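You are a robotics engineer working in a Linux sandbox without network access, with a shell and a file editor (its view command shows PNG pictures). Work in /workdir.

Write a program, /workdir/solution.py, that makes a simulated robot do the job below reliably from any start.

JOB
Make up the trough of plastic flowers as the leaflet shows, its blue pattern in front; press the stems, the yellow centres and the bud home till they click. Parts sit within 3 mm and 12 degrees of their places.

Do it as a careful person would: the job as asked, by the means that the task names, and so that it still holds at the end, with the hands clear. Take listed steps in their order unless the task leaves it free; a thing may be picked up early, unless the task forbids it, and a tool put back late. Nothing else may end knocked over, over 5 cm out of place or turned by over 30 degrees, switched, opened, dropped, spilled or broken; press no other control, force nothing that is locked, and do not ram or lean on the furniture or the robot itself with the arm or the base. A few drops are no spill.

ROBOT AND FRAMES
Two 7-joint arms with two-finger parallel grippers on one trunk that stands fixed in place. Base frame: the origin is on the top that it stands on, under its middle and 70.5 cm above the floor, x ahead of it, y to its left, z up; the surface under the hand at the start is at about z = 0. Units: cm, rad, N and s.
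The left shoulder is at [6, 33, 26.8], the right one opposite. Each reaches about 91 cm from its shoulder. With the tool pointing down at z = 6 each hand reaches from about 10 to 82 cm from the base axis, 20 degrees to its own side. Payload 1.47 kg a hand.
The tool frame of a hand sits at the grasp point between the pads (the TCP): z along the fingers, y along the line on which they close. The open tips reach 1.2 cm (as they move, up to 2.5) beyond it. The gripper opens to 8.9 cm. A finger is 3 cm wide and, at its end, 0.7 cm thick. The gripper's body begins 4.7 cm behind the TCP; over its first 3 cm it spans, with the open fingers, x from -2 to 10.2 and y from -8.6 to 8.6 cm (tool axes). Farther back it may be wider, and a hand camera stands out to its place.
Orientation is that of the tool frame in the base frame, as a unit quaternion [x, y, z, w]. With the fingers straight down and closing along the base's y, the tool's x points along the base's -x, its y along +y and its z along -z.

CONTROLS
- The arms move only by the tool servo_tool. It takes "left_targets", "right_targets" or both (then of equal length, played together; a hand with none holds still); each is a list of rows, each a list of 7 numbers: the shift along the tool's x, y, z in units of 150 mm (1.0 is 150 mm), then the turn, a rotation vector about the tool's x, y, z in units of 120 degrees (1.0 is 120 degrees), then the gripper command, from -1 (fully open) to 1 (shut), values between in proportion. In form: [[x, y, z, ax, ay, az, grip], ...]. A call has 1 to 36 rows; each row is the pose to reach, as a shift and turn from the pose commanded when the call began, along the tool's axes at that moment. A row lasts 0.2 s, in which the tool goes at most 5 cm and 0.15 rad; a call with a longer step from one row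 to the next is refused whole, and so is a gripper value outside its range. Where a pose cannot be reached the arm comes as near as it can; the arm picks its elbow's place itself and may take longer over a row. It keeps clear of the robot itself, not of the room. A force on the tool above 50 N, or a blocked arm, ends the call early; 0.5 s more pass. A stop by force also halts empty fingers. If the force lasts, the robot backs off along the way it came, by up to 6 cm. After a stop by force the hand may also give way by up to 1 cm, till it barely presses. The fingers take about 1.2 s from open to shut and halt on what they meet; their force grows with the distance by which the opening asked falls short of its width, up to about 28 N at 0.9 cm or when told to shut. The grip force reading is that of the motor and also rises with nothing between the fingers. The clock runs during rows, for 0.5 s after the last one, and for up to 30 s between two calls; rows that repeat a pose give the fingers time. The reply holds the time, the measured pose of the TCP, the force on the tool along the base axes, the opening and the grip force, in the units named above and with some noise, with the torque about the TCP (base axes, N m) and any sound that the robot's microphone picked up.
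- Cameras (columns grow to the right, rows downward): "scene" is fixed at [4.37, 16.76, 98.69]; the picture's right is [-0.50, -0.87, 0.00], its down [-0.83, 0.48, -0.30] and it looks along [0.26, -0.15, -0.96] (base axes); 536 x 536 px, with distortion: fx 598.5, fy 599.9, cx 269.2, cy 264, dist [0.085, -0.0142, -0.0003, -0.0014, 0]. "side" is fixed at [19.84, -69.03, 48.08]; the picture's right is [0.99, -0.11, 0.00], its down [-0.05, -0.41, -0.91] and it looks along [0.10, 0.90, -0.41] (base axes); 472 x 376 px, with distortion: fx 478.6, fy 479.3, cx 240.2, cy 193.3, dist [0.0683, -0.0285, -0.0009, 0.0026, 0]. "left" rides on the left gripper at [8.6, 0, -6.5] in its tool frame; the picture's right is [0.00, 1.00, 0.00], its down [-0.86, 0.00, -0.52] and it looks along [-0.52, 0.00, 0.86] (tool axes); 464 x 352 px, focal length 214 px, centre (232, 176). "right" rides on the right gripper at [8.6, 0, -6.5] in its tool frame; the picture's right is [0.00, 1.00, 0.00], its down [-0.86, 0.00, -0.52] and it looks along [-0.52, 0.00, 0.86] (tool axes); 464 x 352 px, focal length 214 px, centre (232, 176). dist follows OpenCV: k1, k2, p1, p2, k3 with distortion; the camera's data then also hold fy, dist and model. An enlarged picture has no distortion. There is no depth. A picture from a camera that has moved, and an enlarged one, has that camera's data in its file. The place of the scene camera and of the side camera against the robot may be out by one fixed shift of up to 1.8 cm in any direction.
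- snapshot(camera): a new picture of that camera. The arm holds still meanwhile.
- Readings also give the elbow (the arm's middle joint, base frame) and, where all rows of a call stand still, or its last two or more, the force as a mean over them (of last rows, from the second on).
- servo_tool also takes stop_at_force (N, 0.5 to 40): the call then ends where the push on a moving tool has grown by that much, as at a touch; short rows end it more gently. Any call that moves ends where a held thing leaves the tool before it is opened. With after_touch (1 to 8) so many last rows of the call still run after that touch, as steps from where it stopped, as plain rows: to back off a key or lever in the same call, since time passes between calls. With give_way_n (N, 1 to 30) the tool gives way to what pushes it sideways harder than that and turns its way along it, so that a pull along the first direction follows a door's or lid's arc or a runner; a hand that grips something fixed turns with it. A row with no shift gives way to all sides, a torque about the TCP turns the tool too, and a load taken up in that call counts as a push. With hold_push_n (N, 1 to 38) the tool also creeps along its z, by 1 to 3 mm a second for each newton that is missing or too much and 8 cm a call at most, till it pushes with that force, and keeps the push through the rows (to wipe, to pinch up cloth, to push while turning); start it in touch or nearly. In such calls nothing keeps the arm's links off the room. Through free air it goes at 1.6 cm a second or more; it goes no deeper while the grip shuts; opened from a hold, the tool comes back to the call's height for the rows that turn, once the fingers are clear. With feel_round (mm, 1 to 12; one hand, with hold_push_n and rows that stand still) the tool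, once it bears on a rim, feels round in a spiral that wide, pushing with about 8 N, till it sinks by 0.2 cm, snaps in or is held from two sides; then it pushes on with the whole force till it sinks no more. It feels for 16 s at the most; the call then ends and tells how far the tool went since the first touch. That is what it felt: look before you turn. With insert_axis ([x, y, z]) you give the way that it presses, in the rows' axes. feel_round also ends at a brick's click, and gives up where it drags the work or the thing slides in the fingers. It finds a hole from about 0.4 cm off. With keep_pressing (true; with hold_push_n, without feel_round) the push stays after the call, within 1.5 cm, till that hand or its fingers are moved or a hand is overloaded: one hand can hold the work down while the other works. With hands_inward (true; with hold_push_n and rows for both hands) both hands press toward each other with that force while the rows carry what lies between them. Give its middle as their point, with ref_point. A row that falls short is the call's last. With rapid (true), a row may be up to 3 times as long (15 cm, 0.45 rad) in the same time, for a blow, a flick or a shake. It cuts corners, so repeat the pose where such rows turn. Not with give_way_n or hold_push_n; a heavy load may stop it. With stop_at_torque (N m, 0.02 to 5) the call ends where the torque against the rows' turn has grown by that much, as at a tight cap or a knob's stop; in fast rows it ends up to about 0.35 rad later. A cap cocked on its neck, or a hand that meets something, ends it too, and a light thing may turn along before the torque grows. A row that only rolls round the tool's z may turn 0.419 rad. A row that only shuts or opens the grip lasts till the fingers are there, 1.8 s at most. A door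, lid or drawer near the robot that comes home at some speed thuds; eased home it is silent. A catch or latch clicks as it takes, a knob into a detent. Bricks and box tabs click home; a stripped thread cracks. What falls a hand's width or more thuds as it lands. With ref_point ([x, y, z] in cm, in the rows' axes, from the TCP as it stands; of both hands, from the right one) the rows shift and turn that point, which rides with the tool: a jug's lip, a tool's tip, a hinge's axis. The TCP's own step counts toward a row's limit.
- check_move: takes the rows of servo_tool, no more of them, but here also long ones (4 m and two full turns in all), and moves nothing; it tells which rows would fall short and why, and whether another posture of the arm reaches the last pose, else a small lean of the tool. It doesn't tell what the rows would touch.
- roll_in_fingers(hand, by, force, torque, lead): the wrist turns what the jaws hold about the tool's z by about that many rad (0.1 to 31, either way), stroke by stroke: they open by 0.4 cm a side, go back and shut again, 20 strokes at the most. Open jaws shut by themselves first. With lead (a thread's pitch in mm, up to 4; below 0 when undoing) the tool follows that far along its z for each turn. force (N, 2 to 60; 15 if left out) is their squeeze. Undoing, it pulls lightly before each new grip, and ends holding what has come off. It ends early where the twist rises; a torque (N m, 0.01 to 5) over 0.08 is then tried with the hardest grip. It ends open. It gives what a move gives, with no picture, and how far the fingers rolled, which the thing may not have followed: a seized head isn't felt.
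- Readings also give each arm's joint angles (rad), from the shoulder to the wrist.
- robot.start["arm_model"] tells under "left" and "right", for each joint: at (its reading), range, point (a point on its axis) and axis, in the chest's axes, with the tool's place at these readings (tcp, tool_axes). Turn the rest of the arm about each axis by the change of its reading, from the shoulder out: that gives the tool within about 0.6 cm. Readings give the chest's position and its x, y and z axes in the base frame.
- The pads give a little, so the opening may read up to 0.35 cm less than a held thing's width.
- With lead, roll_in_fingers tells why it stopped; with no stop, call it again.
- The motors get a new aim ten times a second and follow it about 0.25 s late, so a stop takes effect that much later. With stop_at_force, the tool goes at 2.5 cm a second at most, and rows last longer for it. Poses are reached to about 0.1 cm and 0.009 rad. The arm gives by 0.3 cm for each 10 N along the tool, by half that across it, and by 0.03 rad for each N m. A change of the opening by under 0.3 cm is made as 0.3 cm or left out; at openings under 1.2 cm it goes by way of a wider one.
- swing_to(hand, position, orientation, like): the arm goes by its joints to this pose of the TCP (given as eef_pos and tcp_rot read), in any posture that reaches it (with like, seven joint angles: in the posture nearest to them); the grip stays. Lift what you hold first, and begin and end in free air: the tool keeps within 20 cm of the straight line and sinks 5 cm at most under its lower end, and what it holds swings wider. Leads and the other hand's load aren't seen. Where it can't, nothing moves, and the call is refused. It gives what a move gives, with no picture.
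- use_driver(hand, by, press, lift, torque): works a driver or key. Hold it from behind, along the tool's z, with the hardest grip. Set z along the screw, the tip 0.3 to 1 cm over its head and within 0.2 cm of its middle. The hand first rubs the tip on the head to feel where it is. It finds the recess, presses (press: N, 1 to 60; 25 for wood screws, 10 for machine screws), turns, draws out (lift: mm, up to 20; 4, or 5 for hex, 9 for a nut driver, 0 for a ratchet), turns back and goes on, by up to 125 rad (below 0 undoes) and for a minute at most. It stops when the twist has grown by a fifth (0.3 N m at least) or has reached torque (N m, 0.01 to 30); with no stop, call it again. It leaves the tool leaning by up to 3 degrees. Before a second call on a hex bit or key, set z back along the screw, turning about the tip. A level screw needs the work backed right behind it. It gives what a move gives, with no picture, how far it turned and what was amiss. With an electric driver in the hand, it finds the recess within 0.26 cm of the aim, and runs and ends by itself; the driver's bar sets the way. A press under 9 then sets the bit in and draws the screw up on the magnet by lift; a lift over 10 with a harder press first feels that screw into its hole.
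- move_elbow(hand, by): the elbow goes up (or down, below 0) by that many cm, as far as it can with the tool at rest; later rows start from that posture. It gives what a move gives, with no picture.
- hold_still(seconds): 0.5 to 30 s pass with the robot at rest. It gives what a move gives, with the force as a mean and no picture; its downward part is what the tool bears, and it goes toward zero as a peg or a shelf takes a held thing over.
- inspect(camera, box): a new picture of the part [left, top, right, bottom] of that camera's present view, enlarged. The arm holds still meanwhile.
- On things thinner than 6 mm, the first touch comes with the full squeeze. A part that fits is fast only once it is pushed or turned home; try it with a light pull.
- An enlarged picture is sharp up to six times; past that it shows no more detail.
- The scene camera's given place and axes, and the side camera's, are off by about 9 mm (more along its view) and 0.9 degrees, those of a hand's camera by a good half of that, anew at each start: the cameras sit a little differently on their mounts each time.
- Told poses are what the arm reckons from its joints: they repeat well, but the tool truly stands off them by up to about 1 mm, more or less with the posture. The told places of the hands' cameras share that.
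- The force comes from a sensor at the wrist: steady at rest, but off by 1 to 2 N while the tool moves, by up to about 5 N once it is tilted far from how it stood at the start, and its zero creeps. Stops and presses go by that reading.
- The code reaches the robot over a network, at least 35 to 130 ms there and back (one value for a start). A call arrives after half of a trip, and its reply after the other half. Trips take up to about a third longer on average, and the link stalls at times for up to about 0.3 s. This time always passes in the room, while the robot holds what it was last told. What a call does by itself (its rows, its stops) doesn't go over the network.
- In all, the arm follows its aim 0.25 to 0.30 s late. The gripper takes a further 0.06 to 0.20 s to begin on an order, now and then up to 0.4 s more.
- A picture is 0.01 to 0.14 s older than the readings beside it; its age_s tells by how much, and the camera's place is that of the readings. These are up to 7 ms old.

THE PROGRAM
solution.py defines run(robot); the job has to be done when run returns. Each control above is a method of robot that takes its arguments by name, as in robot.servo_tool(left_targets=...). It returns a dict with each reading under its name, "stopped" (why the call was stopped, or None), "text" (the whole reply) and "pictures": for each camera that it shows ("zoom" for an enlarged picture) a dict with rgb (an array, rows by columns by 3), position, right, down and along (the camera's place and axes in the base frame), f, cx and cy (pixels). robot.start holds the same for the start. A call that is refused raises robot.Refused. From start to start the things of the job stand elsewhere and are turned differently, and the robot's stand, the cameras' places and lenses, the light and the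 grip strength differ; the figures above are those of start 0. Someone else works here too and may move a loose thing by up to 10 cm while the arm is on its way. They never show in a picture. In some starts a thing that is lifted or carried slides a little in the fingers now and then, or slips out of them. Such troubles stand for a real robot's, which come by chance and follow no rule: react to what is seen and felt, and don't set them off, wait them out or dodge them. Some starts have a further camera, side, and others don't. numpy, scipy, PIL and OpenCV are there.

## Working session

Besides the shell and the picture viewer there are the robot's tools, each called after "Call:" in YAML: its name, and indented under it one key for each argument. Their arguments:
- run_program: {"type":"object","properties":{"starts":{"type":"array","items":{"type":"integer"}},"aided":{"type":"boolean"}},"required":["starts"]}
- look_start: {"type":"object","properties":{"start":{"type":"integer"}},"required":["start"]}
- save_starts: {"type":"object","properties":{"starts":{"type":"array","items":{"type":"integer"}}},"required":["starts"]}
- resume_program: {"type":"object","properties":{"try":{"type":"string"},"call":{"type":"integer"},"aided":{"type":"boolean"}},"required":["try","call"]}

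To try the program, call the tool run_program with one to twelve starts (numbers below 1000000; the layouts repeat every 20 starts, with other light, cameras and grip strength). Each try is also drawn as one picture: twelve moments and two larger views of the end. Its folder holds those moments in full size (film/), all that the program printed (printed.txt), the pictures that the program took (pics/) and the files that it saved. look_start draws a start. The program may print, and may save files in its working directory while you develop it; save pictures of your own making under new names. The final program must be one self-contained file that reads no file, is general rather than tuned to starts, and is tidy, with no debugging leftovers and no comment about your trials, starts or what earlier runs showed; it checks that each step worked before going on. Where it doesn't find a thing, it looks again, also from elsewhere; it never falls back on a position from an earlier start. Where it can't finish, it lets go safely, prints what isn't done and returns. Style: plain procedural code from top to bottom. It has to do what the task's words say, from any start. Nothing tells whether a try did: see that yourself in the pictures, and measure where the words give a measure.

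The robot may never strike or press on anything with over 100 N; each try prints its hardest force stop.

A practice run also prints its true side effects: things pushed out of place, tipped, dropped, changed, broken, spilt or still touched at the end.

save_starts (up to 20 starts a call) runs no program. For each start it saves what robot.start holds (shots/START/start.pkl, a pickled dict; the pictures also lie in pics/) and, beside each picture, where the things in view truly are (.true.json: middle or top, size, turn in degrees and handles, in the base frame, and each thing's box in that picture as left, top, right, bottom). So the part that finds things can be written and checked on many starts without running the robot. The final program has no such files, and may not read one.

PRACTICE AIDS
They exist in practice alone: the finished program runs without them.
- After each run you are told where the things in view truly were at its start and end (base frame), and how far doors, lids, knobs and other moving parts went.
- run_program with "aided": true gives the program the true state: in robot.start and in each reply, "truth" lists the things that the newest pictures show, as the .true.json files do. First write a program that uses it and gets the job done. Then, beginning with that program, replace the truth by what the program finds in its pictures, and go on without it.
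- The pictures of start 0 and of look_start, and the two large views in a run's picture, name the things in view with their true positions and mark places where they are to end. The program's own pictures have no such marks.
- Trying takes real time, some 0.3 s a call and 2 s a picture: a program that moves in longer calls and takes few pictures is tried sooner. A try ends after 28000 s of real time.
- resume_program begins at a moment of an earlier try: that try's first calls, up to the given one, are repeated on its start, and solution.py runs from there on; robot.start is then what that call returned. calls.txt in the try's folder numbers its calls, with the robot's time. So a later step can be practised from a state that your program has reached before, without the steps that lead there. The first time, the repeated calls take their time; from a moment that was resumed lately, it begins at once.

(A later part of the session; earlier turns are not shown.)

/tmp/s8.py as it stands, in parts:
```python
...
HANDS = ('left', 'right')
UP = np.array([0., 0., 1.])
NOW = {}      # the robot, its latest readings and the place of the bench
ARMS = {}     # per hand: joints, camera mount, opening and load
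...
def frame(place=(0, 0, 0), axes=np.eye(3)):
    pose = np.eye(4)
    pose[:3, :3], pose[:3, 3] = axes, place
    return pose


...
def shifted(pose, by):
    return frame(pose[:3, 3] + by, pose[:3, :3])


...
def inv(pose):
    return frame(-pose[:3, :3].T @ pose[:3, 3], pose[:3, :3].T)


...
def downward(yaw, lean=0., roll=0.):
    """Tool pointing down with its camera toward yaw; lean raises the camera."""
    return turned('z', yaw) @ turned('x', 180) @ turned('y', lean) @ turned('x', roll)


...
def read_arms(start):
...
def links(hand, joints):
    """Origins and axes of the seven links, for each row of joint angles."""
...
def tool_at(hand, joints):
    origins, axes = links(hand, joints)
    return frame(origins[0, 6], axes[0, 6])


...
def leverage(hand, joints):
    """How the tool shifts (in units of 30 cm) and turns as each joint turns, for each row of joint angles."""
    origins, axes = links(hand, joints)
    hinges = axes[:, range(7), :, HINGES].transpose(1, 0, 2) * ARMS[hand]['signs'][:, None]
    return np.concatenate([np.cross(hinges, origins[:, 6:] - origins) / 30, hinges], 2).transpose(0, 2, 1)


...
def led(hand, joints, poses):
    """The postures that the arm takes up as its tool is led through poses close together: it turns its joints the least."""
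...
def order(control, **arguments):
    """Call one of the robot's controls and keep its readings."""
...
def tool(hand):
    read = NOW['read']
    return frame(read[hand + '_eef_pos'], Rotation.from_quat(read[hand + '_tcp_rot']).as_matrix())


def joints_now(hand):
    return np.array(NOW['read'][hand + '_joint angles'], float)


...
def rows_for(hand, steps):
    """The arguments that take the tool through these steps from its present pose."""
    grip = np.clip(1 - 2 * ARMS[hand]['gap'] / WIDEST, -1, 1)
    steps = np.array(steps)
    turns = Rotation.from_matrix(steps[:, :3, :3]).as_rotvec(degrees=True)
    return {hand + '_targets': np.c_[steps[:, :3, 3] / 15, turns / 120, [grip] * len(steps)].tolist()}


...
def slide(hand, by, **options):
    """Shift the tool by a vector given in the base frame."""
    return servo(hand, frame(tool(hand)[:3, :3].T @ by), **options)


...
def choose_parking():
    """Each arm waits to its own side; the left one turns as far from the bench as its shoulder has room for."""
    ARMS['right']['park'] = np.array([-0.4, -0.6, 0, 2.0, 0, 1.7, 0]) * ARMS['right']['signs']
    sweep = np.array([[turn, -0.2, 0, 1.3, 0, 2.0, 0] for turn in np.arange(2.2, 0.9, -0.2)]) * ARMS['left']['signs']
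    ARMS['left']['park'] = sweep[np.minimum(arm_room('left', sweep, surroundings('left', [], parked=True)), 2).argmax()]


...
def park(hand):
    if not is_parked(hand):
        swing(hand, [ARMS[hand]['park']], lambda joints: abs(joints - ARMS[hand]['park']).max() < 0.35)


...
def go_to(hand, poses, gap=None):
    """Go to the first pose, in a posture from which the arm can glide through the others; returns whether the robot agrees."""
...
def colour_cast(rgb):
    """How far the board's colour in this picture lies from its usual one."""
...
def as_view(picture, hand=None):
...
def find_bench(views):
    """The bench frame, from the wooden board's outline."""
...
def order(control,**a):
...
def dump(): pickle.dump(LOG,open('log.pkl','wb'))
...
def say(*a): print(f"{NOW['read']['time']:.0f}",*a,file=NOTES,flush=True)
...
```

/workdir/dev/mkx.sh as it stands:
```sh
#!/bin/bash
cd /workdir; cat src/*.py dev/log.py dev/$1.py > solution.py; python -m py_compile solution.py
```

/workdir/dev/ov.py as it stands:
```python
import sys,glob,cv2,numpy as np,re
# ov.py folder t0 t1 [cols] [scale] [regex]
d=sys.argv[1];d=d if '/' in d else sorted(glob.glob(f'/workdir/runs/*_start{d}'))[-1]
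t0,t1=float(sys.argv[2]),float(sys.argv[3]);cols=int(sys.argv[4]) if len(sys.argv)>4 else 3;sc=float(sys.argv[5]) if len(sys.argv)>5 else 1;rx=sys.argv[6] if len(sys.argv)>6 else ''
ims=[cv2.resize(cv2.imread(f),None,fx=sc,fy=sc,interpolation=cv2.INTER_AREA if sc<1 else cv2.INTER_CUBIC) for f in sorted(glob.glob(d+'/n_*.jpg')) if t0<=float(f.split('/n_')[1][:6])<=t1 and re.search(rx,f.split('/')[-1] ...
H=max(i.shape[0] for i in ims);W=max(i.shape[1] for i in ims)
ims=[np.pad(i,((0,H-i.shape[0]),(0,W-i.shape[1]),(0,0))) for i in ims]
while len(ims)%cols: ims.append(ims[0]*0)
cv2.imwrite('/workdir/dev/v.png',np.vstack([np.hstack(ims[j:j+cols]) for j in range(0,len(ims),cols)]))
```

```bash
cd /workdir; awk '$1>=1420' runs/028_start42/notes.txt | grep -vE "^[0-9]+ (pin|holes|SWING)" | cut -c1-200 | head -120
```

```text
1470 trough [30.53 18.02  0.8 ] -90.00000000000001 25.085826873779297 [30.42 17.93  0.72]
1470 found [] []
1525 examine-calyx s0.86 [18.25 29.86  0.58] d [ 0.01  0.04 -0.01] r [0. 0. 0.] T0
1536 GRIP calyx green right c18 lean 30 yaw 185 w3.14 gap 2.85 F18.4 [0.5 0.3 0.5] off [-0.08 -0.01 -0.08] seat
1542 grasp-calyx s0.98 [-1.69 -0.01  2.88] d [-0.02  0.12 -0.  ] r [-2. -0.  3.] gap 2.85
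1554 grasp-calyx s0.98 [-1.68 -0.01  2.86] d [ 0.01  0.   -0.01] r [-0. -0.  0.] gap 2.85
1563 thread (0, 0) left 0.01 entry 3.65 lean 30 yaw 148 off [-0.    0.03] [0.2 0.2 3.3]
1574 examine-calyx s0.93 [30.43 17.98 19.3 ] d [-0.06  0.01  0.09] r [-0. -1.  0.] T1
1574 SEAT calyx 1 [-0.01 -0.04  0.09] T1 spin 0 False
1592 TROUBLE the right arm has come into an awkward posture
1607 examine-large s0.94 [24.56 -4.82  1.88] d [ 0.    0.04 -0.05] r [-1. -0.  0.] T1
1614 GRIP large red right c3 lean 1 yaw 271 w5.72 gap 5.57 F13.8 [ 0.2 -0.3  1.2] off [0.01 0.03 0.08] seat
1616 grasp-large s0.80 [0.01 0.03 3.18] d [-0.02  0.03  0.06] r [-0.  0.  0.] gap 5.57
1637 grasp-large s0.94 [-0.    0.03  3.21] d [-0.02  0.    0.02] r [ 0. -1. -0.] gap 5.5
1645 thread (0, 0) left -0.03 entry 2.49 lean 0 yaw 90 off [0.01 0.04] [-0.2  0.1  2.6]
1655 examine-large s0.93 [30.51 25.52 14.95] d [ 0.    0.06 -0.04] r [-2.  1.  1.] T2
1655 SEAT large 0 [-0.02 -0.03 -0.04] T2 spin 1 False
1701 examine-large s0.86 [42.49 -4.77  1.92] d [-0.07  0.1  -0.04] r [ 0.  0. -0.] T0
1707 GRIP large orange left c2 lean 0 yaw 91 w5.72 gap 5.57 F13.9 [1.1 0.4 3.2] off [ 0.01 -0.06  0.07] seat
1710 grasp-large s0.83 [0.1  0.04 3.16] d [0.03 0.03 0.05] r [0. 1. 1.] gap 5.57
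1725 grasp-large s0.68 [0.08 0.04 3.12] d [-0.01 -0.   -0.04] r [ 0. -1. -1.] gap 5.5
1734 thread (0, 0) left 0.05 entry 2.49 lean -1 yaw 90 off [0.04 0.  ] [0.9 0.4 0.9]
1744 examine-large s0.91 [30.4  10.45 17.87] d [-0.01 -0.07 -0.07] r [-1. -0. -0.] T1
1744 SEAT large 2 [ 0.1  -0.01 -0.07] T1 spin -0 False
1758 examine-large s0.92 [33.49 -4.78  1.9 ] d [-0.1   0.1  -0.13] r [-8. -3.  1.] T0
1764 GRIP large pink left c3 lean 0 yaw 91 w5.72 gap 5.5 F12.9 [ 0.8 -0.1  0.7] off [-0.    0.01  0.08] seat
1767 grasp-large s0.88 [-0.01  0.01  3.18] d [-0.    0.01  0.06] r [0. 0. 0.] gap 5.5
1788 grasp-large s0.85 [-0.02  0.01  3.2 ] d [-0.01  0.    0.02] r [ 0. -1. -0.] gap 5.5
1796 thread (0, 0) left -0.05 entry 2.49 lean 0 yaw 329 off [0.01 0.03] [ 1.1 -0.5  1.2]
1807 examine-large s0.90 [30.35 18.13 20.84] d [-0.04  0.05 -0.09] r [0. 0. 0.] T0
1807 SEAT large 1 [-0.05 -0.04 -0.09] T0 spin 0 False
1824 examine-small s0.91 [19.16  5.55  1.7 ] d [-0.06  0.07 -0.03] r [-0.  0. -2.] T1
1831 GRIP small red left c8 lean 0 yaw 257 w3.98 gap 3.9 F16.6 [ 1.2 -0.1  0.4] off [-0.01  0.01 -0.01] seat
1834 grasp-small s0.79 [ 0.03 -0.    3.59] d [0.02 0.06 0.05] r [-0.  1.  1.] gap 3.9
1859 grasp-small s0.90 [ 0.05 -0.01  3.58] d [ 0.01 -0.01 -0.01] r [ 0.  1. -0.] gap 3.9
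1866 thread (0, 0) left -0.10 entry 0.89 lean -2 yaw 73 off [-0.02  0.02] [0.8 0.7 0.1]
1875 examine-small s0.00 [30.42 25.52 15.32] d [0. 0. 0.] r [0. 0. 0.] T0
1875 SEAT small 0 [0. 0. 0.] T0 spin 0 False
1897 examine-small s0.86 [44.43  2.87  1.71] d [-0.12  0.15 -0.03] r [-1. -0. -1.] T0
1906 GRIP small orange left c7 lean 0 yaw 290 w3.98 gap 3.9 F16.3 [ 0.8 -0.1  0.1] off [-0.   -0.01  0.03] seat
1911 grasp-small s0.43 [ 0.25 -0.18  3.32] d [ 0.26 -0.12 -0.26] r [-0. 11. -5.] gap 3.9
1911 grasp-small s0.66 [-0.17 -0.    3.85] d [-0.17  0.06  0.27] r [ 0. -2.  1.] gap 3.9
1926 grasp-small s0.79 [-0.21  0.03  3.87] d [-0.04  0.03  0.02] r [ 0. -1.  1.] gap 3.9
1932 thread (0, 0) left 0.80 entry 1.29 lean 3 yaw 2 off [-0.05  0.01] [ 0.1 -0.5  0.2]
1937 thread (1, 0) left -0.03 entry 1.29 lean 3 yaw 2 off [-0.   -0.01] [ 0.8 -0.2  0.4]
1947 examine-small s0.00 [30.37 10.56 18.32] d [0. 0. 0.] r [0. 0. 0.] T0
1947 SEAT small 2 [0. 0. 0.] T0 spin 0 False
1965 examine-small s0.72 [34.15  2.58  1.71] d [-0.1   0.15 -0.03] r [-1. -0. -2.] T1
1973 GRIP small pink left c7 lean -14 yaw 283 w4.00 gap 3.9 F15.9 [ 1.3 -0.3  0.8] off [-0.02 -0.03  0.02] seat
1976 grasp-small s0.40 [0.96 0.07 3.28] d [ 0.03  0.01 -0.01] r [0. 1. 2.] gap 3.9
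1976 grasp-small s0.60 [0.72 0.04 3.56] d [-0.21 -0.02  0.27] r [ 0. -2.  1.] gap 3.9
1995 grasp-small s0.78 [0.7  0.03 3.59] d [-0.02 -0.01  0.03] r [-0. -0. -0.] gap 3.9
2001 thread (0, 0) left 0.63 entry 0.89 lean -13 yaw 180 off [ 0.05 -0.01] [1.3 0.  1. ]
2005 thread (1, 0) left 0.44 entry 0.89 lean -13 yaw 180 off [-0.01  0.01] [ 1.9 -0.1  0.4]
2009 thread (-1, 0) left 0.63 entry 0.89 lean -13 yaw 180 off [-0.01 -0.06] [ 0.6 -0.1  0.9]
2013 thread (0, 1) left 0.63 entry 0.89 lean -13 yaw 180 off [ 0.02 -0.  ] [ 0.7 -0.3  0.7]
2017 thread (0, -1) left 0.62 entry 0.89 lean -13 yaw 180 off [0.01 0.02] [1.  0.2 0.6]
2022 thread (2, 0) left -0.10 entry 0.89 lean -13 yaw 180 off [-0.01 -0.  ] [ 1.4 -0.3  0.5]
2033 examine-small s0.00 [30.49 18.08 21.31] d [0. 0. 0.] r [0. 0. 0.] T0
2033 SEAT small 1 [0. 0. 0.] T0 spin 0 False
2073 examine-centre s0.97 [20.35 35.13  1.63] d [-0.06 -0.2  -0.03] r [-2.  1. -0.] T89
2080 GRIP centre yellow left c44 lean 1 yaw 59 w1.61 gap 1.57 F27.9 [0.9 0.4 0.7] off [ 0.02 -0.01  0.01] stage
2083 grasp-centre s0.88 [-2.51  0.01  2.22] d [-0.    0.02  0.16] r [ 0.  1. -1.] gap 1.57
2118 down [23.08 38.04  0.82] lean 59 yaw 180 [1.1 0.3 0.5]
2146 examine-centre s1.04 [23.38 37.96  1.74] d [ 0.31 -0.08 -0.07] r [  2.  -1. 166.] T1
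2157 GRIP centre yellow left c14 lean -16 yaw 1 w1.61 gap 1.57 F28.2 [0.9 0.1 0.3] off [-0.01  0.01 -0.03] seat
2160 grasp-centre s0.98 [1.39 0.   3.34] d [0.01 0.   0.07] r [-0. -0. -1.] gap 1.57
2194 grasp-centre s0.96 [ 1.41 -0.    3.33] d [ 0.02 -0.   -0.01] r [-0.  1. -0.] gap 1.57
2200 thread (0, 0) left -0.13 entry 0.41 lean -16 yaw 314 off [-0.02  0.01] [0.9 0.  0. ]
2219 ['heard: snap']
2219 push 4 True [-0.3  0.9 17.5] [ 0.11 -0.04 -0.16]
2228 examine-centre s0.77 [30.43 25.45 16.03] d [ 0.05 -0.15  0.08] r [-5. -4.  6.] T6
2228 SEAT centre 0 [0.24 0.11 0.08] T6 spin 6 True
2268 examine-centre s0.78 [26.73 30.89  1.63] d [-0.07 -0.04 -0.03] r [ 3.  0. -2.] T91
2275 TROUBLE the fingers met something on their way to the centre
2380 trough [30.53 18.02  0.8 ] -90.00000000000001 20.7346134185791 [30.42 17.93  0.72]
2380 found [('centre', 'yellow', array([26.78, 30.92,  1.65]), 92)] []
2437 examine-centre s0.75 [26.74 30.9   1.63] d [-0.04 -0.02 -0.01] r [ 1.  0. -3.] T91
2444 TROUBLE the fingers met something on their way to the centre
2506 TROUBLE the right arm did not take up its posture
2532 TROUBLE the right arm did not take up its posture
2592 trough [30.53 18.02  0.8 ] -90.00000000000001 19.55117416381836 [30.42 17.93  0.72]
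2592 found [('centre', 'yellow', array([26.82, 30.93,  1.64]), 89)] []
2636 examine-centre s0.96 [26.76 30.72  1.64] d [-0.06 -0.21 -0.  ] r [-0. -0. -2.] T89
2645 GRIP centre yellow left c55 lean -14 yaw 98 w1.61 gap 1.57 F28.5 [ 1.3 -0.2  0.3] off [ 0.06  0.05 -0.  ] stage
2650 grasp-centre s0.89 [-1.3   0.01  2.63] d [0.05 0.01 0.16] r [-0.  2. -0.] gap 1.57
2680 down [37.03 -2.22  0.82] lean 43 yaw 30 [ 1.1 -0.3  0.6]
2728 examine-centre s1.03 [36.95 -2.42  1.77] d [-0.08 -0.2  -0.05] r [  0.   0. -96.] T1
2737 GRIP centre yellow right c8 lean 0 yaw 353 w1.61 gap 1.6 F28.2 [0.4 0.  1.1] off [-0.01 -0.03 -0.07] seat
2740 grasp-centre s0.79 [-0.1   0.01  3.41] d [-0.11  0.01  0.04] r [-0. -4. -2.] gap 1.6
2761 grasp-centre s0.83 [-0.06  0.01  3.4 ] d [ 0.04  0.   -0.01] r [-0.  2.  3.] gap 1.57
2767 thread (0, 0) left -0.11 entry 0.42 lean 2 yaw 106 off [-0.02 -0.03] [0.6 0.5 1.2]
2781 ['heard: snap']
2781 push 3 True [-0.7 -1.4 13.6] [ 0.    0.04 -0.15]
2791 examine-centre s0.85 [30.53 10.34 19.07] d [0.06 0.05 0.1 ] r [ 1. -1.  1.] T1
2791 SEAT centre 2 [-0.06  0.07  0.1 ] T1 spin 1 True
2791 TROUBLE no yellow centre is in sight and within reach
2791 TROUBLE no yellow centre is in sight and within reach
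2850 trough [30.53 18.02  0.8 ] -90.00000000000001 19.472660064697266 [30.42 17.93  0.72]
2850 found [] []
2850 TROUBLE no yellow centre is in sight and within reach
2952 trough [30.53 18.02  0.8 ] -90.00000000000001 19.41696548461914 [30.42 17.93  0.72]
2952 found [] []
2952 TROUBLE no yellow centre is in sight and within reach
2969 TROUBLE the left arm did not take up its posture
3060 trough [30.53 18.02  0.8 ] -90.00000000000001 19.46438217163086 [30.42 17.93  0.72]
3060 found [] []
3060 TROUBLE no yellow centre is in sight and within reach
3161 trough [30.53 18.02  0.8 ] -90.00000000000001 19.368633270263672 [30.42 17.93  0.72]
3161 found [] []
3161 TROUBLE no yellow centre is in sight and within reach
3191 END swings 150
```

View /workdir/runs/028_start42/film.png

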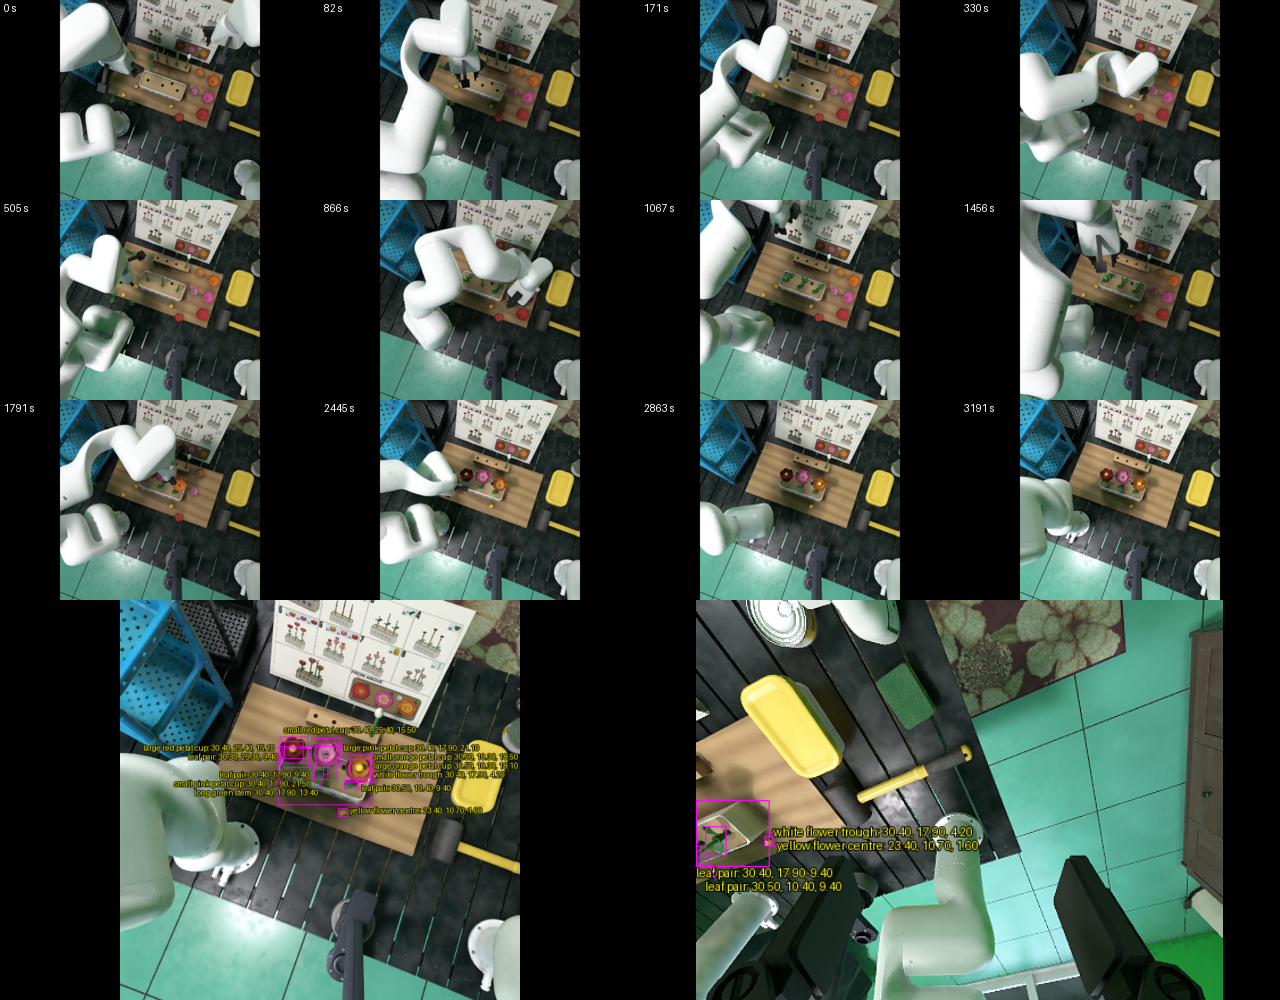

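```bash
cd /workdir; awk '$1>140 && $1<230' runs/028_start42/notes.txt | grep -E "grasp|holes"; python dev/ov.py 42 140 226 4 1
```

```text
150 grasp-short s0.92 [-0.03 -0.01  8.03] d [ 0.06 -0.01  0.01] r [0. 1. 2.] gap 0.83
171 holes-trough s1.22 [30.47 17.93  4.08] d [-0.09 -0.18 -0.12] r [0. 0. 0.] 
172 grasp-short s0.97 [-0.06  0.    8.07] d [-0.03  0.01  0.04] r [-0. -0.  0.] gap 0.83
216 holes-trough s1.67 [30.48 17.94  4.09] d [0.01 0.01 0.01] r [0. 0. 0.] 
218 grasp-short s1.00 [-0.03  0.01  8.06] d [ 0.03  0.   -0.01] r [-0.  0. -0.] gap 0.83
```

View /workdir/dev/v.png

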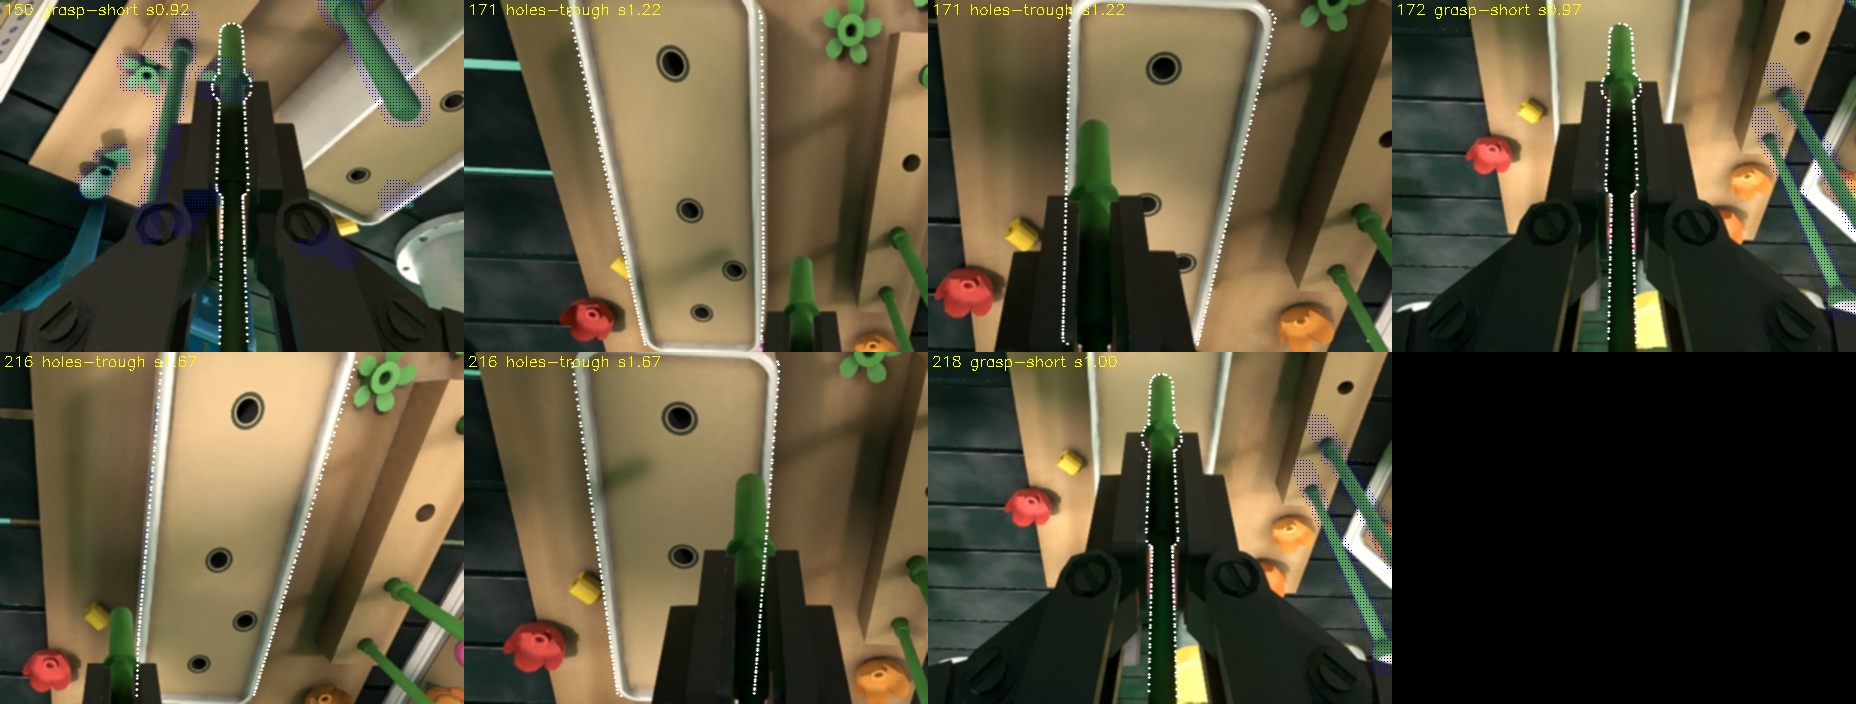

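```bash
cd /workdir; python dev/ov.py 42 1830 2034 4 1 'small'; cp dev/v.png dev/v2.png; python dev/ov.py 42 2070 2700 4 1 'centre'
```

```text
(no output)
```

View /workdir/dev/v2.png

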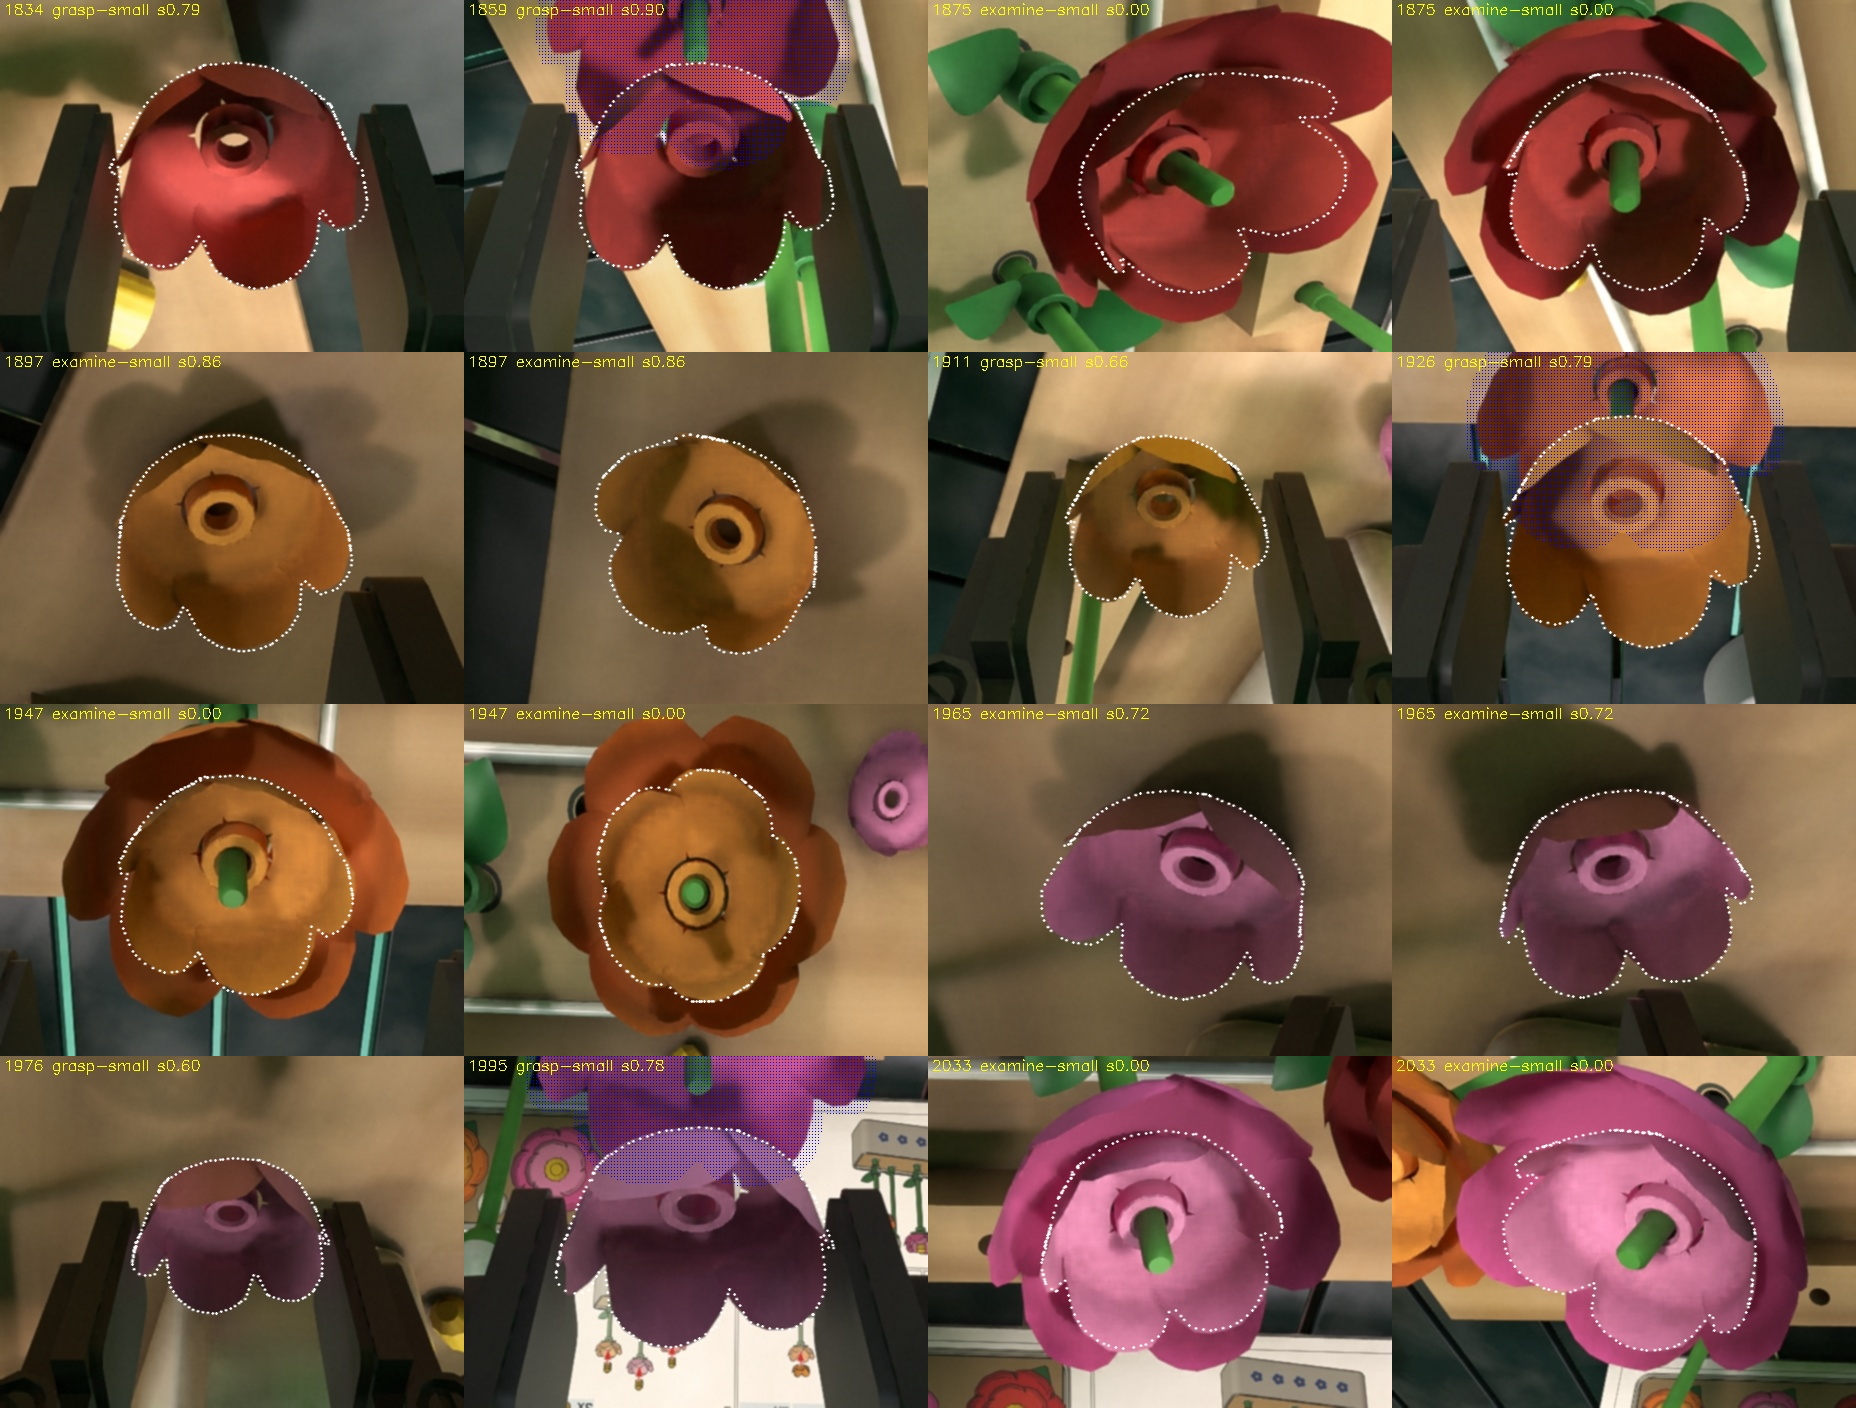

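View /workdir/dev/v.png

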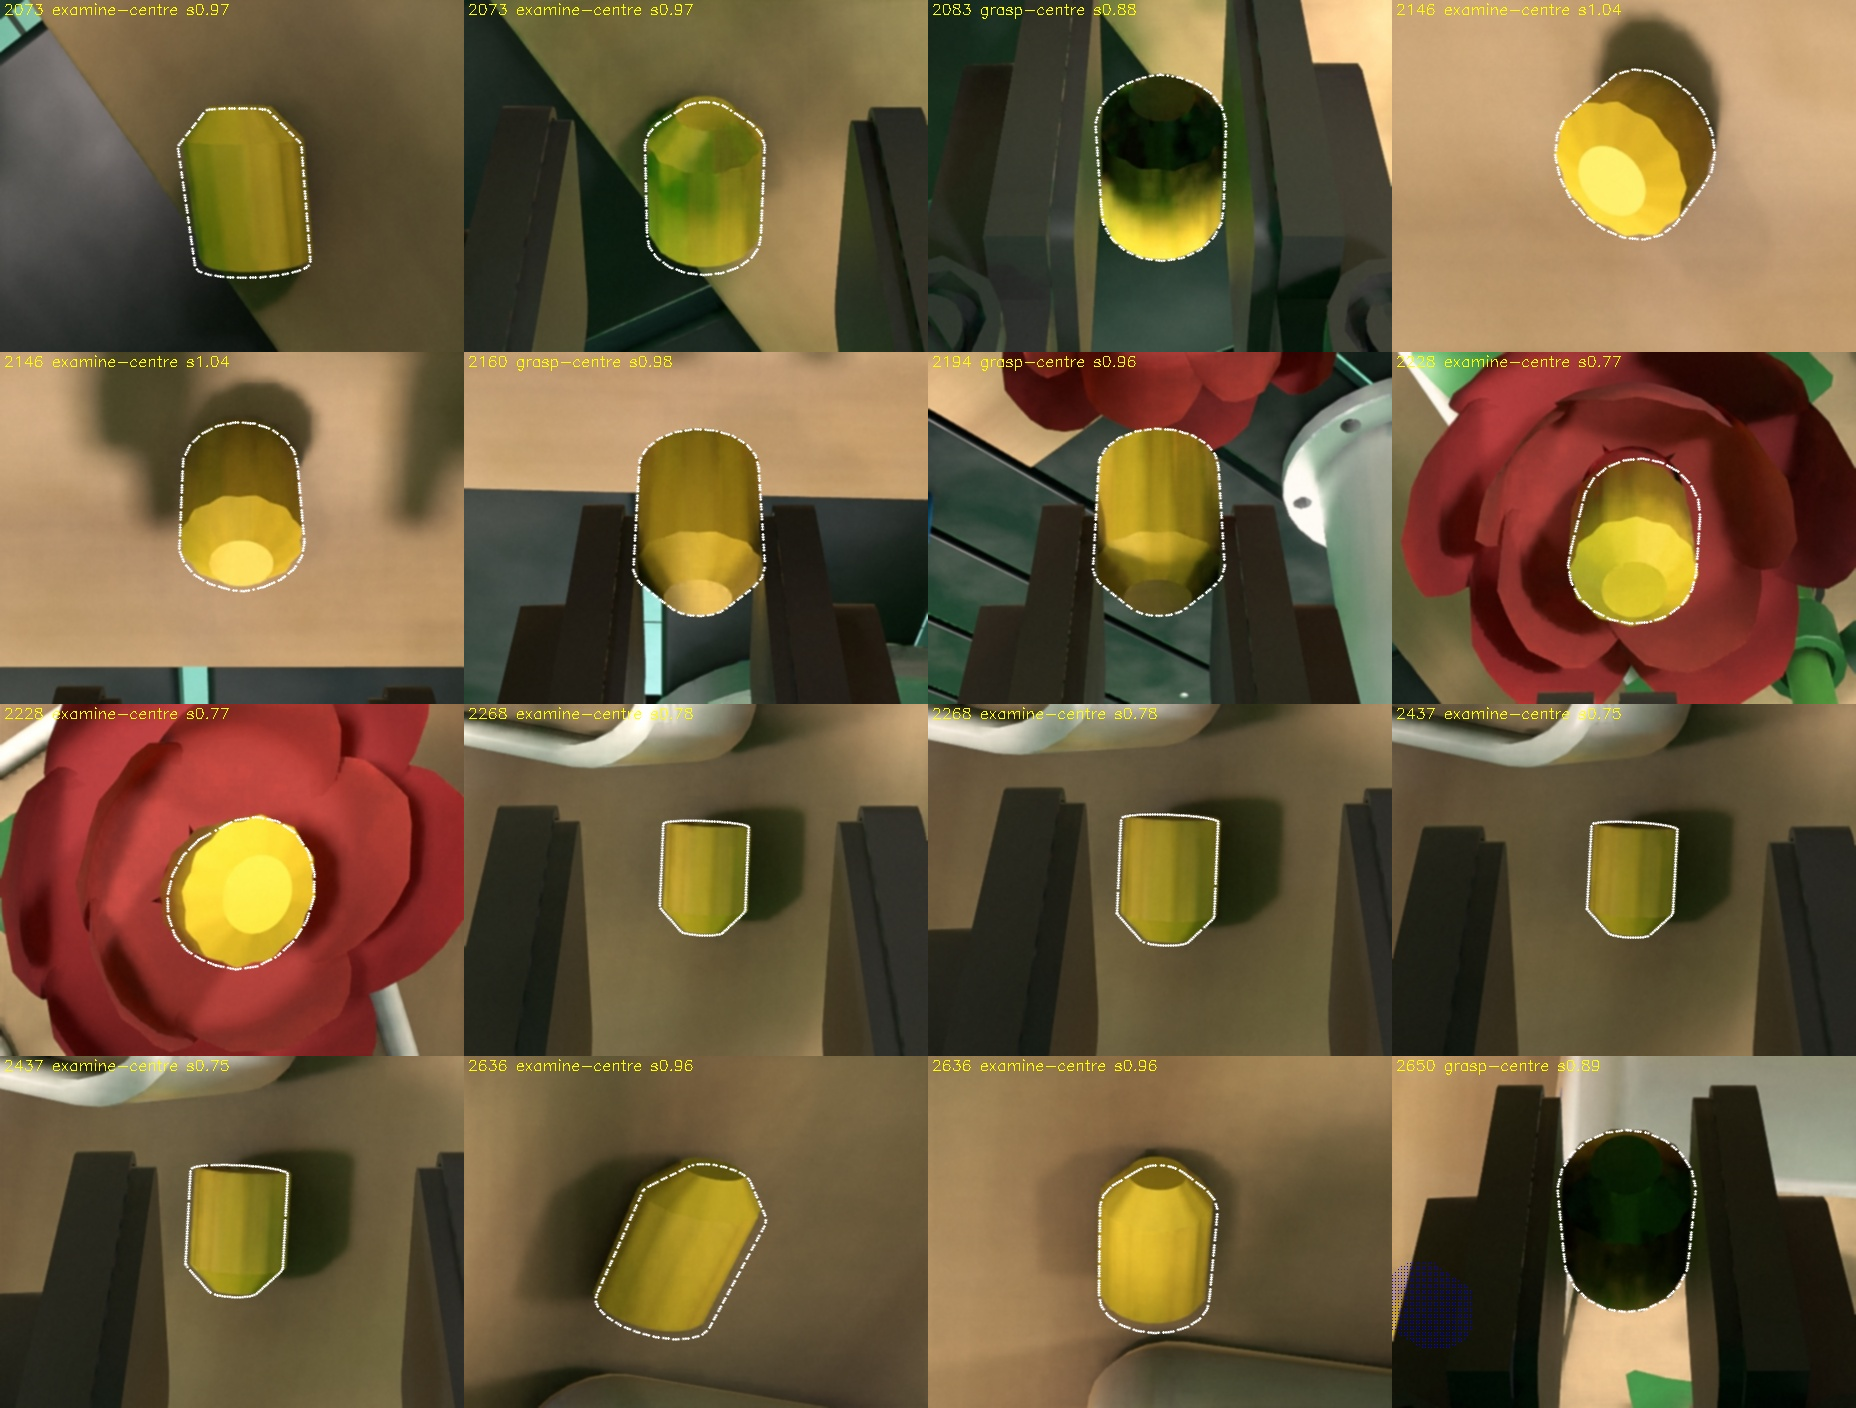

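```bash
cd /workdir; cat > dev/t16.py <<'E'
import traceback,re
def sw(hand,q):
    P=tool_at(hand,q);r=order('swing_to',hand=hand,position=P[:3,3].tolist(),like=np.array(q).tolist(),orientation=Rotation.from_matrix(P[:3,:3]).as_quat().tolist());return r
def run(robot):
    NOW.update(robot=robot, read=robot.start, settled=True, clicks=0, whim=0., barred=set(), chance=np.random.default_rng(0))
    try:
        start=NOW['read'];read_arms(start)
        for hand in HANDS:
            ARMS[hand]['cast'] = colour_cast(start['pictures'][hand]['rgb']);ARMS[hand]['view'] = as_view(start['pictures'][hand], hand)
        NOW['bench'] = find_bench([as_view(start['pictures']['scene'])] + [ARMS[hand]['view'] for hand in HANDS])
        NOW['unknown'] = [(frame([3, 0, 0]), (18, 27, 10)), (frame([13.5, 0, 0]), (5, 14, 22))]
        choose_parking()
        for hand in HANDS: slide(hand, 8 * UP, pace=2)
        park('left');say('left',joints_now('left'),ARMS['left']['park'],ARMS['right']['signs'])
        h='right'
        for j2 in (-0.4,-0.2,-0.1,-0.05,0.0,0.05,0.1,0.2):
            q=np.array([0.3,j2,0,1.3,0,1.6,-0.5]);sw(h,q);t=NOW['read']['time'];say('base',j2,joints_now(h))
            for d in (0.3,0.8):
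                P=tool_at(h,q);x=q.copy()
                for k in range(int(d/0.05)):
                    n=np.linalg.svd(leverage(h,x)[0])[2][-1];x=led(h,x+0.05*n/n[2],[P])[0]
                try: sw(h,x)
                except Trouble: pass
                say('   want',x,'got',joints_now(h),'elbow shift',np.linalg.norm(links(h,x)[0][0,2]-links(h,q)[0][0,2]).round(1))
                try: sw(h,q)
                except Trouble: pass
        out=[];rng=np.random.default_rng(1)
        for yaw,lean in((180,0),(200,30),(120,0),(60,0),(270,0),(0,-20)):
            P=shifted(downward(yaw,lean),[30,10,34])
            try: go_to(h,[P])
            except Trouble as e: say('skip',e);continue
            P=tool(h);q=joints_now(h)
            for k in range(14):
                goal=np.array([6,33,0])+[rng.uniform(-2,10),rng.uniform(-5,8),rng.uniform(0,35)]
                mid=goal+[rng.uniform(8,20),rng.uniform(-20,0),rng.uniform(0,6)]
                pts=np.vstack([np.linspace(P[:3,3],mid,7)[1:],np.linspace(mid,goal,31)[1:]])
                poses=[frame(p,P[:3,:3]) for p in pts]
                txt=_order('check_move',**rows_for(h,inv(P)@np.array(poses)))['text']
                out.append(dict(q=led(h,q,poses),left=joints_now('left'),text=txt))
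        say(out[0]['text'],out[5]['text']);pickle.dump(out,open('guard.pkl','wb'))
    except Exception: say(traceback.format_exc()[-900:])
E
bash dev/mkx.sh t16
```

```text
(no output)
```

Call:
run_program:
  starts: [42]
  aided: true

```text
start 42: the program ran to its end; ended at 112 s after 147 calls; force stops 0; side effects: none; picture: runs/029_start42/film.png
truly, at the start (base frame, cm): white flower trough middle [30.5, 18.0, 4.2], turned -90.0 degrees; leaf pair middle [18.1, 39.7, 0.9], turned -178.0 degrees; green calyx middle [18.2, 29.9, 0.6], turned 165.0 degrees; large red petal cup middle [24.5, -4.8, 2.0], turned -90.0 degrees; small red petal cup middle [19.2, 5.5, 1.8], turned -123.0 degrees; leaf pair middle [33.5, 40.5, 1.7], turned -90.0 degrees; green calyx middle [39.5, 27.5, 1.4], turned 81.0 degrees; large pink petal cup middle [33.5, -4.8, 2.0], turned -90.0 degrees; small pink petal cup middle [34.2, 2.5, 1.8], turned 11.0 degrees; leaf pair middle [42.5, 40.5, 1.7], turned -90.0 degrees; green calyx middle [44.4, 30.0, 1.4], turned -5.0 degrees; large orange petal cup middle [42.5, -4.8, 2.0], turned -90.0 degrees; small orange petal cup middle [44.5, 2.8, 1.8], turned -90.0 degrees; short green stem middle [44.0, 20.5, 6.7], turned 0.0 degrees; yellow flower centre middle [23.3, 10.7, 1.6], turned -134.0 degrees; long green stem middle [44.0, 15.5, 9.7], turned 0.0 degrees
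truly, at the end (base frame, cm): white flower trough middle [30.5, 18.0, 4.2], turned -90.0 degrees; leaf pair middle [18.1, 39.7, 0.9], turned -178.0 degrees; green calyx middle [18.2, 29.9, 0.6], turned 165.0 degrees; large red petal cup middle [24.5, -4.8, 2.0], turned -90.0 degrees; small red petal cup middle [19.2, 5.5, 1.8], turned -123.0 degrees; leaf pair middle [33.5, 40.5, 1.7], turned -90.0 degrees; green calyx middle [39.5, 27.5, 1.4], turned 81.0 degrees; large pink petal cup middle [33.5, -4.8, 2.0], turned -90.0 degrees; small pink petal cup middle [34.2, 2.5, 1.8], turned 11.0 degrees; leaf pair middle [42.5, 40.5, 1.7], turned -90.0 degrees; green calyx middle [44.4, 30.0, 1.4], turned -5.0 degrees; large orange petal cup middle [42.5, -4.8, 2.0], turned -90.0 degrees; small orange petal cup middle [44.5, 2.8, 1.8], turned -90.0 degrees; short green stem middle [44.0, 20.5, 6.7], turned 0.0 degrees; yellow flower centre middle [23.3, 10.7, 1.6], turned -134.0 degrees; long green stem middle [44.0, 15.5, 9.7], turned 0.0 degrees
```

```bash
cd /workdir; grep -v SWING runs/029_start42/notes.txt | cut -c1-600
```

```text
24 left [-1.87 -0.21 -0.25  1.3  -0.05  2.    0.05] [-2.2 -0.2 -0.   1.3 -0.   2.  -0. ] [1. 1. 1. 1. 1. 1. 1.]
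27 base -0.4 [ 0.29 -0.4   0.01  1.29  0.    1.6  -0.5 ]
28    want [-0.16 -0.42  0.22  1.29  0.23  1.62 -0.64] got [-0.18 -0.42  0.23  1.29  0.23  1.62 -0.65] elbow shift 4.3
33    want [-2.01 -0.84  0.27  1.19  1.64  2.42 -1.16] got [-1.91 -0.82  0.31  1.19  1.53  2.35 -1.16] elbow shift 24.4
37 base -0.2 [ 0.28 -0.2   0.01  1.3   0.    1.6  -0.5 ]
38    want [-0.   -0.21  0.23  1.3   0.08  1.6  -0.55] got [ 0.04 -0.2   0.2   1.3   0.07  1.6  -0.54] elbow shift 1.4
41    want [-0.75 -0.31  0.72  1.29  0.33  1.64 -0.71] got [-0.68 -0.29  0.68  1.29  0.3   1.63 -0.69] elbow shift 6.3
44 base -0.1 [ 0.28 -0.1   0.02  1.29  0.    1.61 -0.5 ]
45    want [ 0.03 -0.1   0.23  1.3   0.03  1.6  -0.52] got [ 0.06 -0.1   0.21  1.3   0.03  1.6  -0.52] elbow shift 0.6
48    want [-0.57 -0.14  0.74  1.3   0.14  1.61 -0.59] got [-0.5  -0.13  0.69  1.29  0.12  1.61 -0.57] elbow shift 2.6
50 base -0.05 [ 0.26 -0.05  0.04  1.31  0.    1.59 -0.5 ]
51    want [ 0.05 -0.05  0.24  1.3   0.02  1.6  -0.51] got [ 0.26 -0.05  0.04  1.31  0.    1.59 -0.5 ] elbow shift 0.3
54    want [-0.51 -0.07  0.75  1.3   0.06  1.6  -0.54] got [-0.45 -0.07  0.69  1.3   0.06  1.6  -0.54] elbow shift 1.2
56 base 0.0 [ 0.17  0.    0.13  1.3  -0.    1.6  -0.5 ]
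57    want [ 0.06 -0.    0.24  1.3  -0.    1.6  -0.5 ] got [ 0.17 -0.    0.13  1.3  -0.    1.59 -0.5 ] elbow shift 0.0
59    want [-0.46 -0.    0.76  1.3  -0.    1.6  -0.5 ] got [ 0.17 -0.    0.13  1.3  -0.    1.59 -0.5 ] elbow shift 0.0
61 base 0.05 [ 0.17  0.05  0.14  1.3  -0.01  1.6  -0.49]
62    want [ 0.07  0.05  0.24  1.3  -0.01  1.6  -0.49] got [ 0.17  0.05  0.14  1.3  -0.01  1.6  -0.49] elbow shift 0.3
65    want [-0.42  0.07  0.77  1.3  -0.06  1.6  -0.46] got [-0.18  0.06  0.51  1.29 -0.03  1.6  -0.48] elbow shift 1.1
67 base 0.1 [ 0.29  0.1   0.01  1.29  0.    1.6  -0.5 ]
68    want [ 0.08  0.1   0.24  1.3  -0.03  1.6  -0.48] got [ 0.12  0.1   0.19  1.3  -0.02  1.6  -0.48] elbow shift 0.5
71    want [-0.38  0.13  0.77  1.3  -0.1   1.6  -0.43] got [-0.34  0.13  0.73  1.29 -0.1   1.61 -0.43] elbow shift 2.0
73 base 0.2 [ 0.28  0.2   0.02  1.3  -0.01  1.6  -0.49]
74    want [ 0.1   0.21  0.24  1.3  -0.05  1.6  -0.47] got [ 0.18  0.2   0.15  1.3  -0.03  1.59 -0.47] elbow shift 1.0
77    want [-0.32  0.26  0.78  1.3  -0.19  1.61 -0.38] got [-0.3   0.26  0.75  1.29 -0.18  1.61 -0.38] elbow shift 3.6
110 right hand would fall short: row 15, 16, 17, 18, 19, 20, 21, 22, 23, 24, 25, 26, 27, 28, 29, 30, 31, 32, 33, 34, 35, 36 (row 15: the arm would meet the robot's body; short by 0.4 cm and 0.0 rad; no clear posture reaches the last pose from here) right hand would fall short: row 17, 18, 19, 20, 21, 22, 23, 24, 25, 26, 27, 28, 29, 30, 31, 32, 33, 34, 35, 36 (row 17: the arm would meet the other arm; short by 0.7 cm and 0.0 rad; no clear posture reaches the last pose from here)
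```

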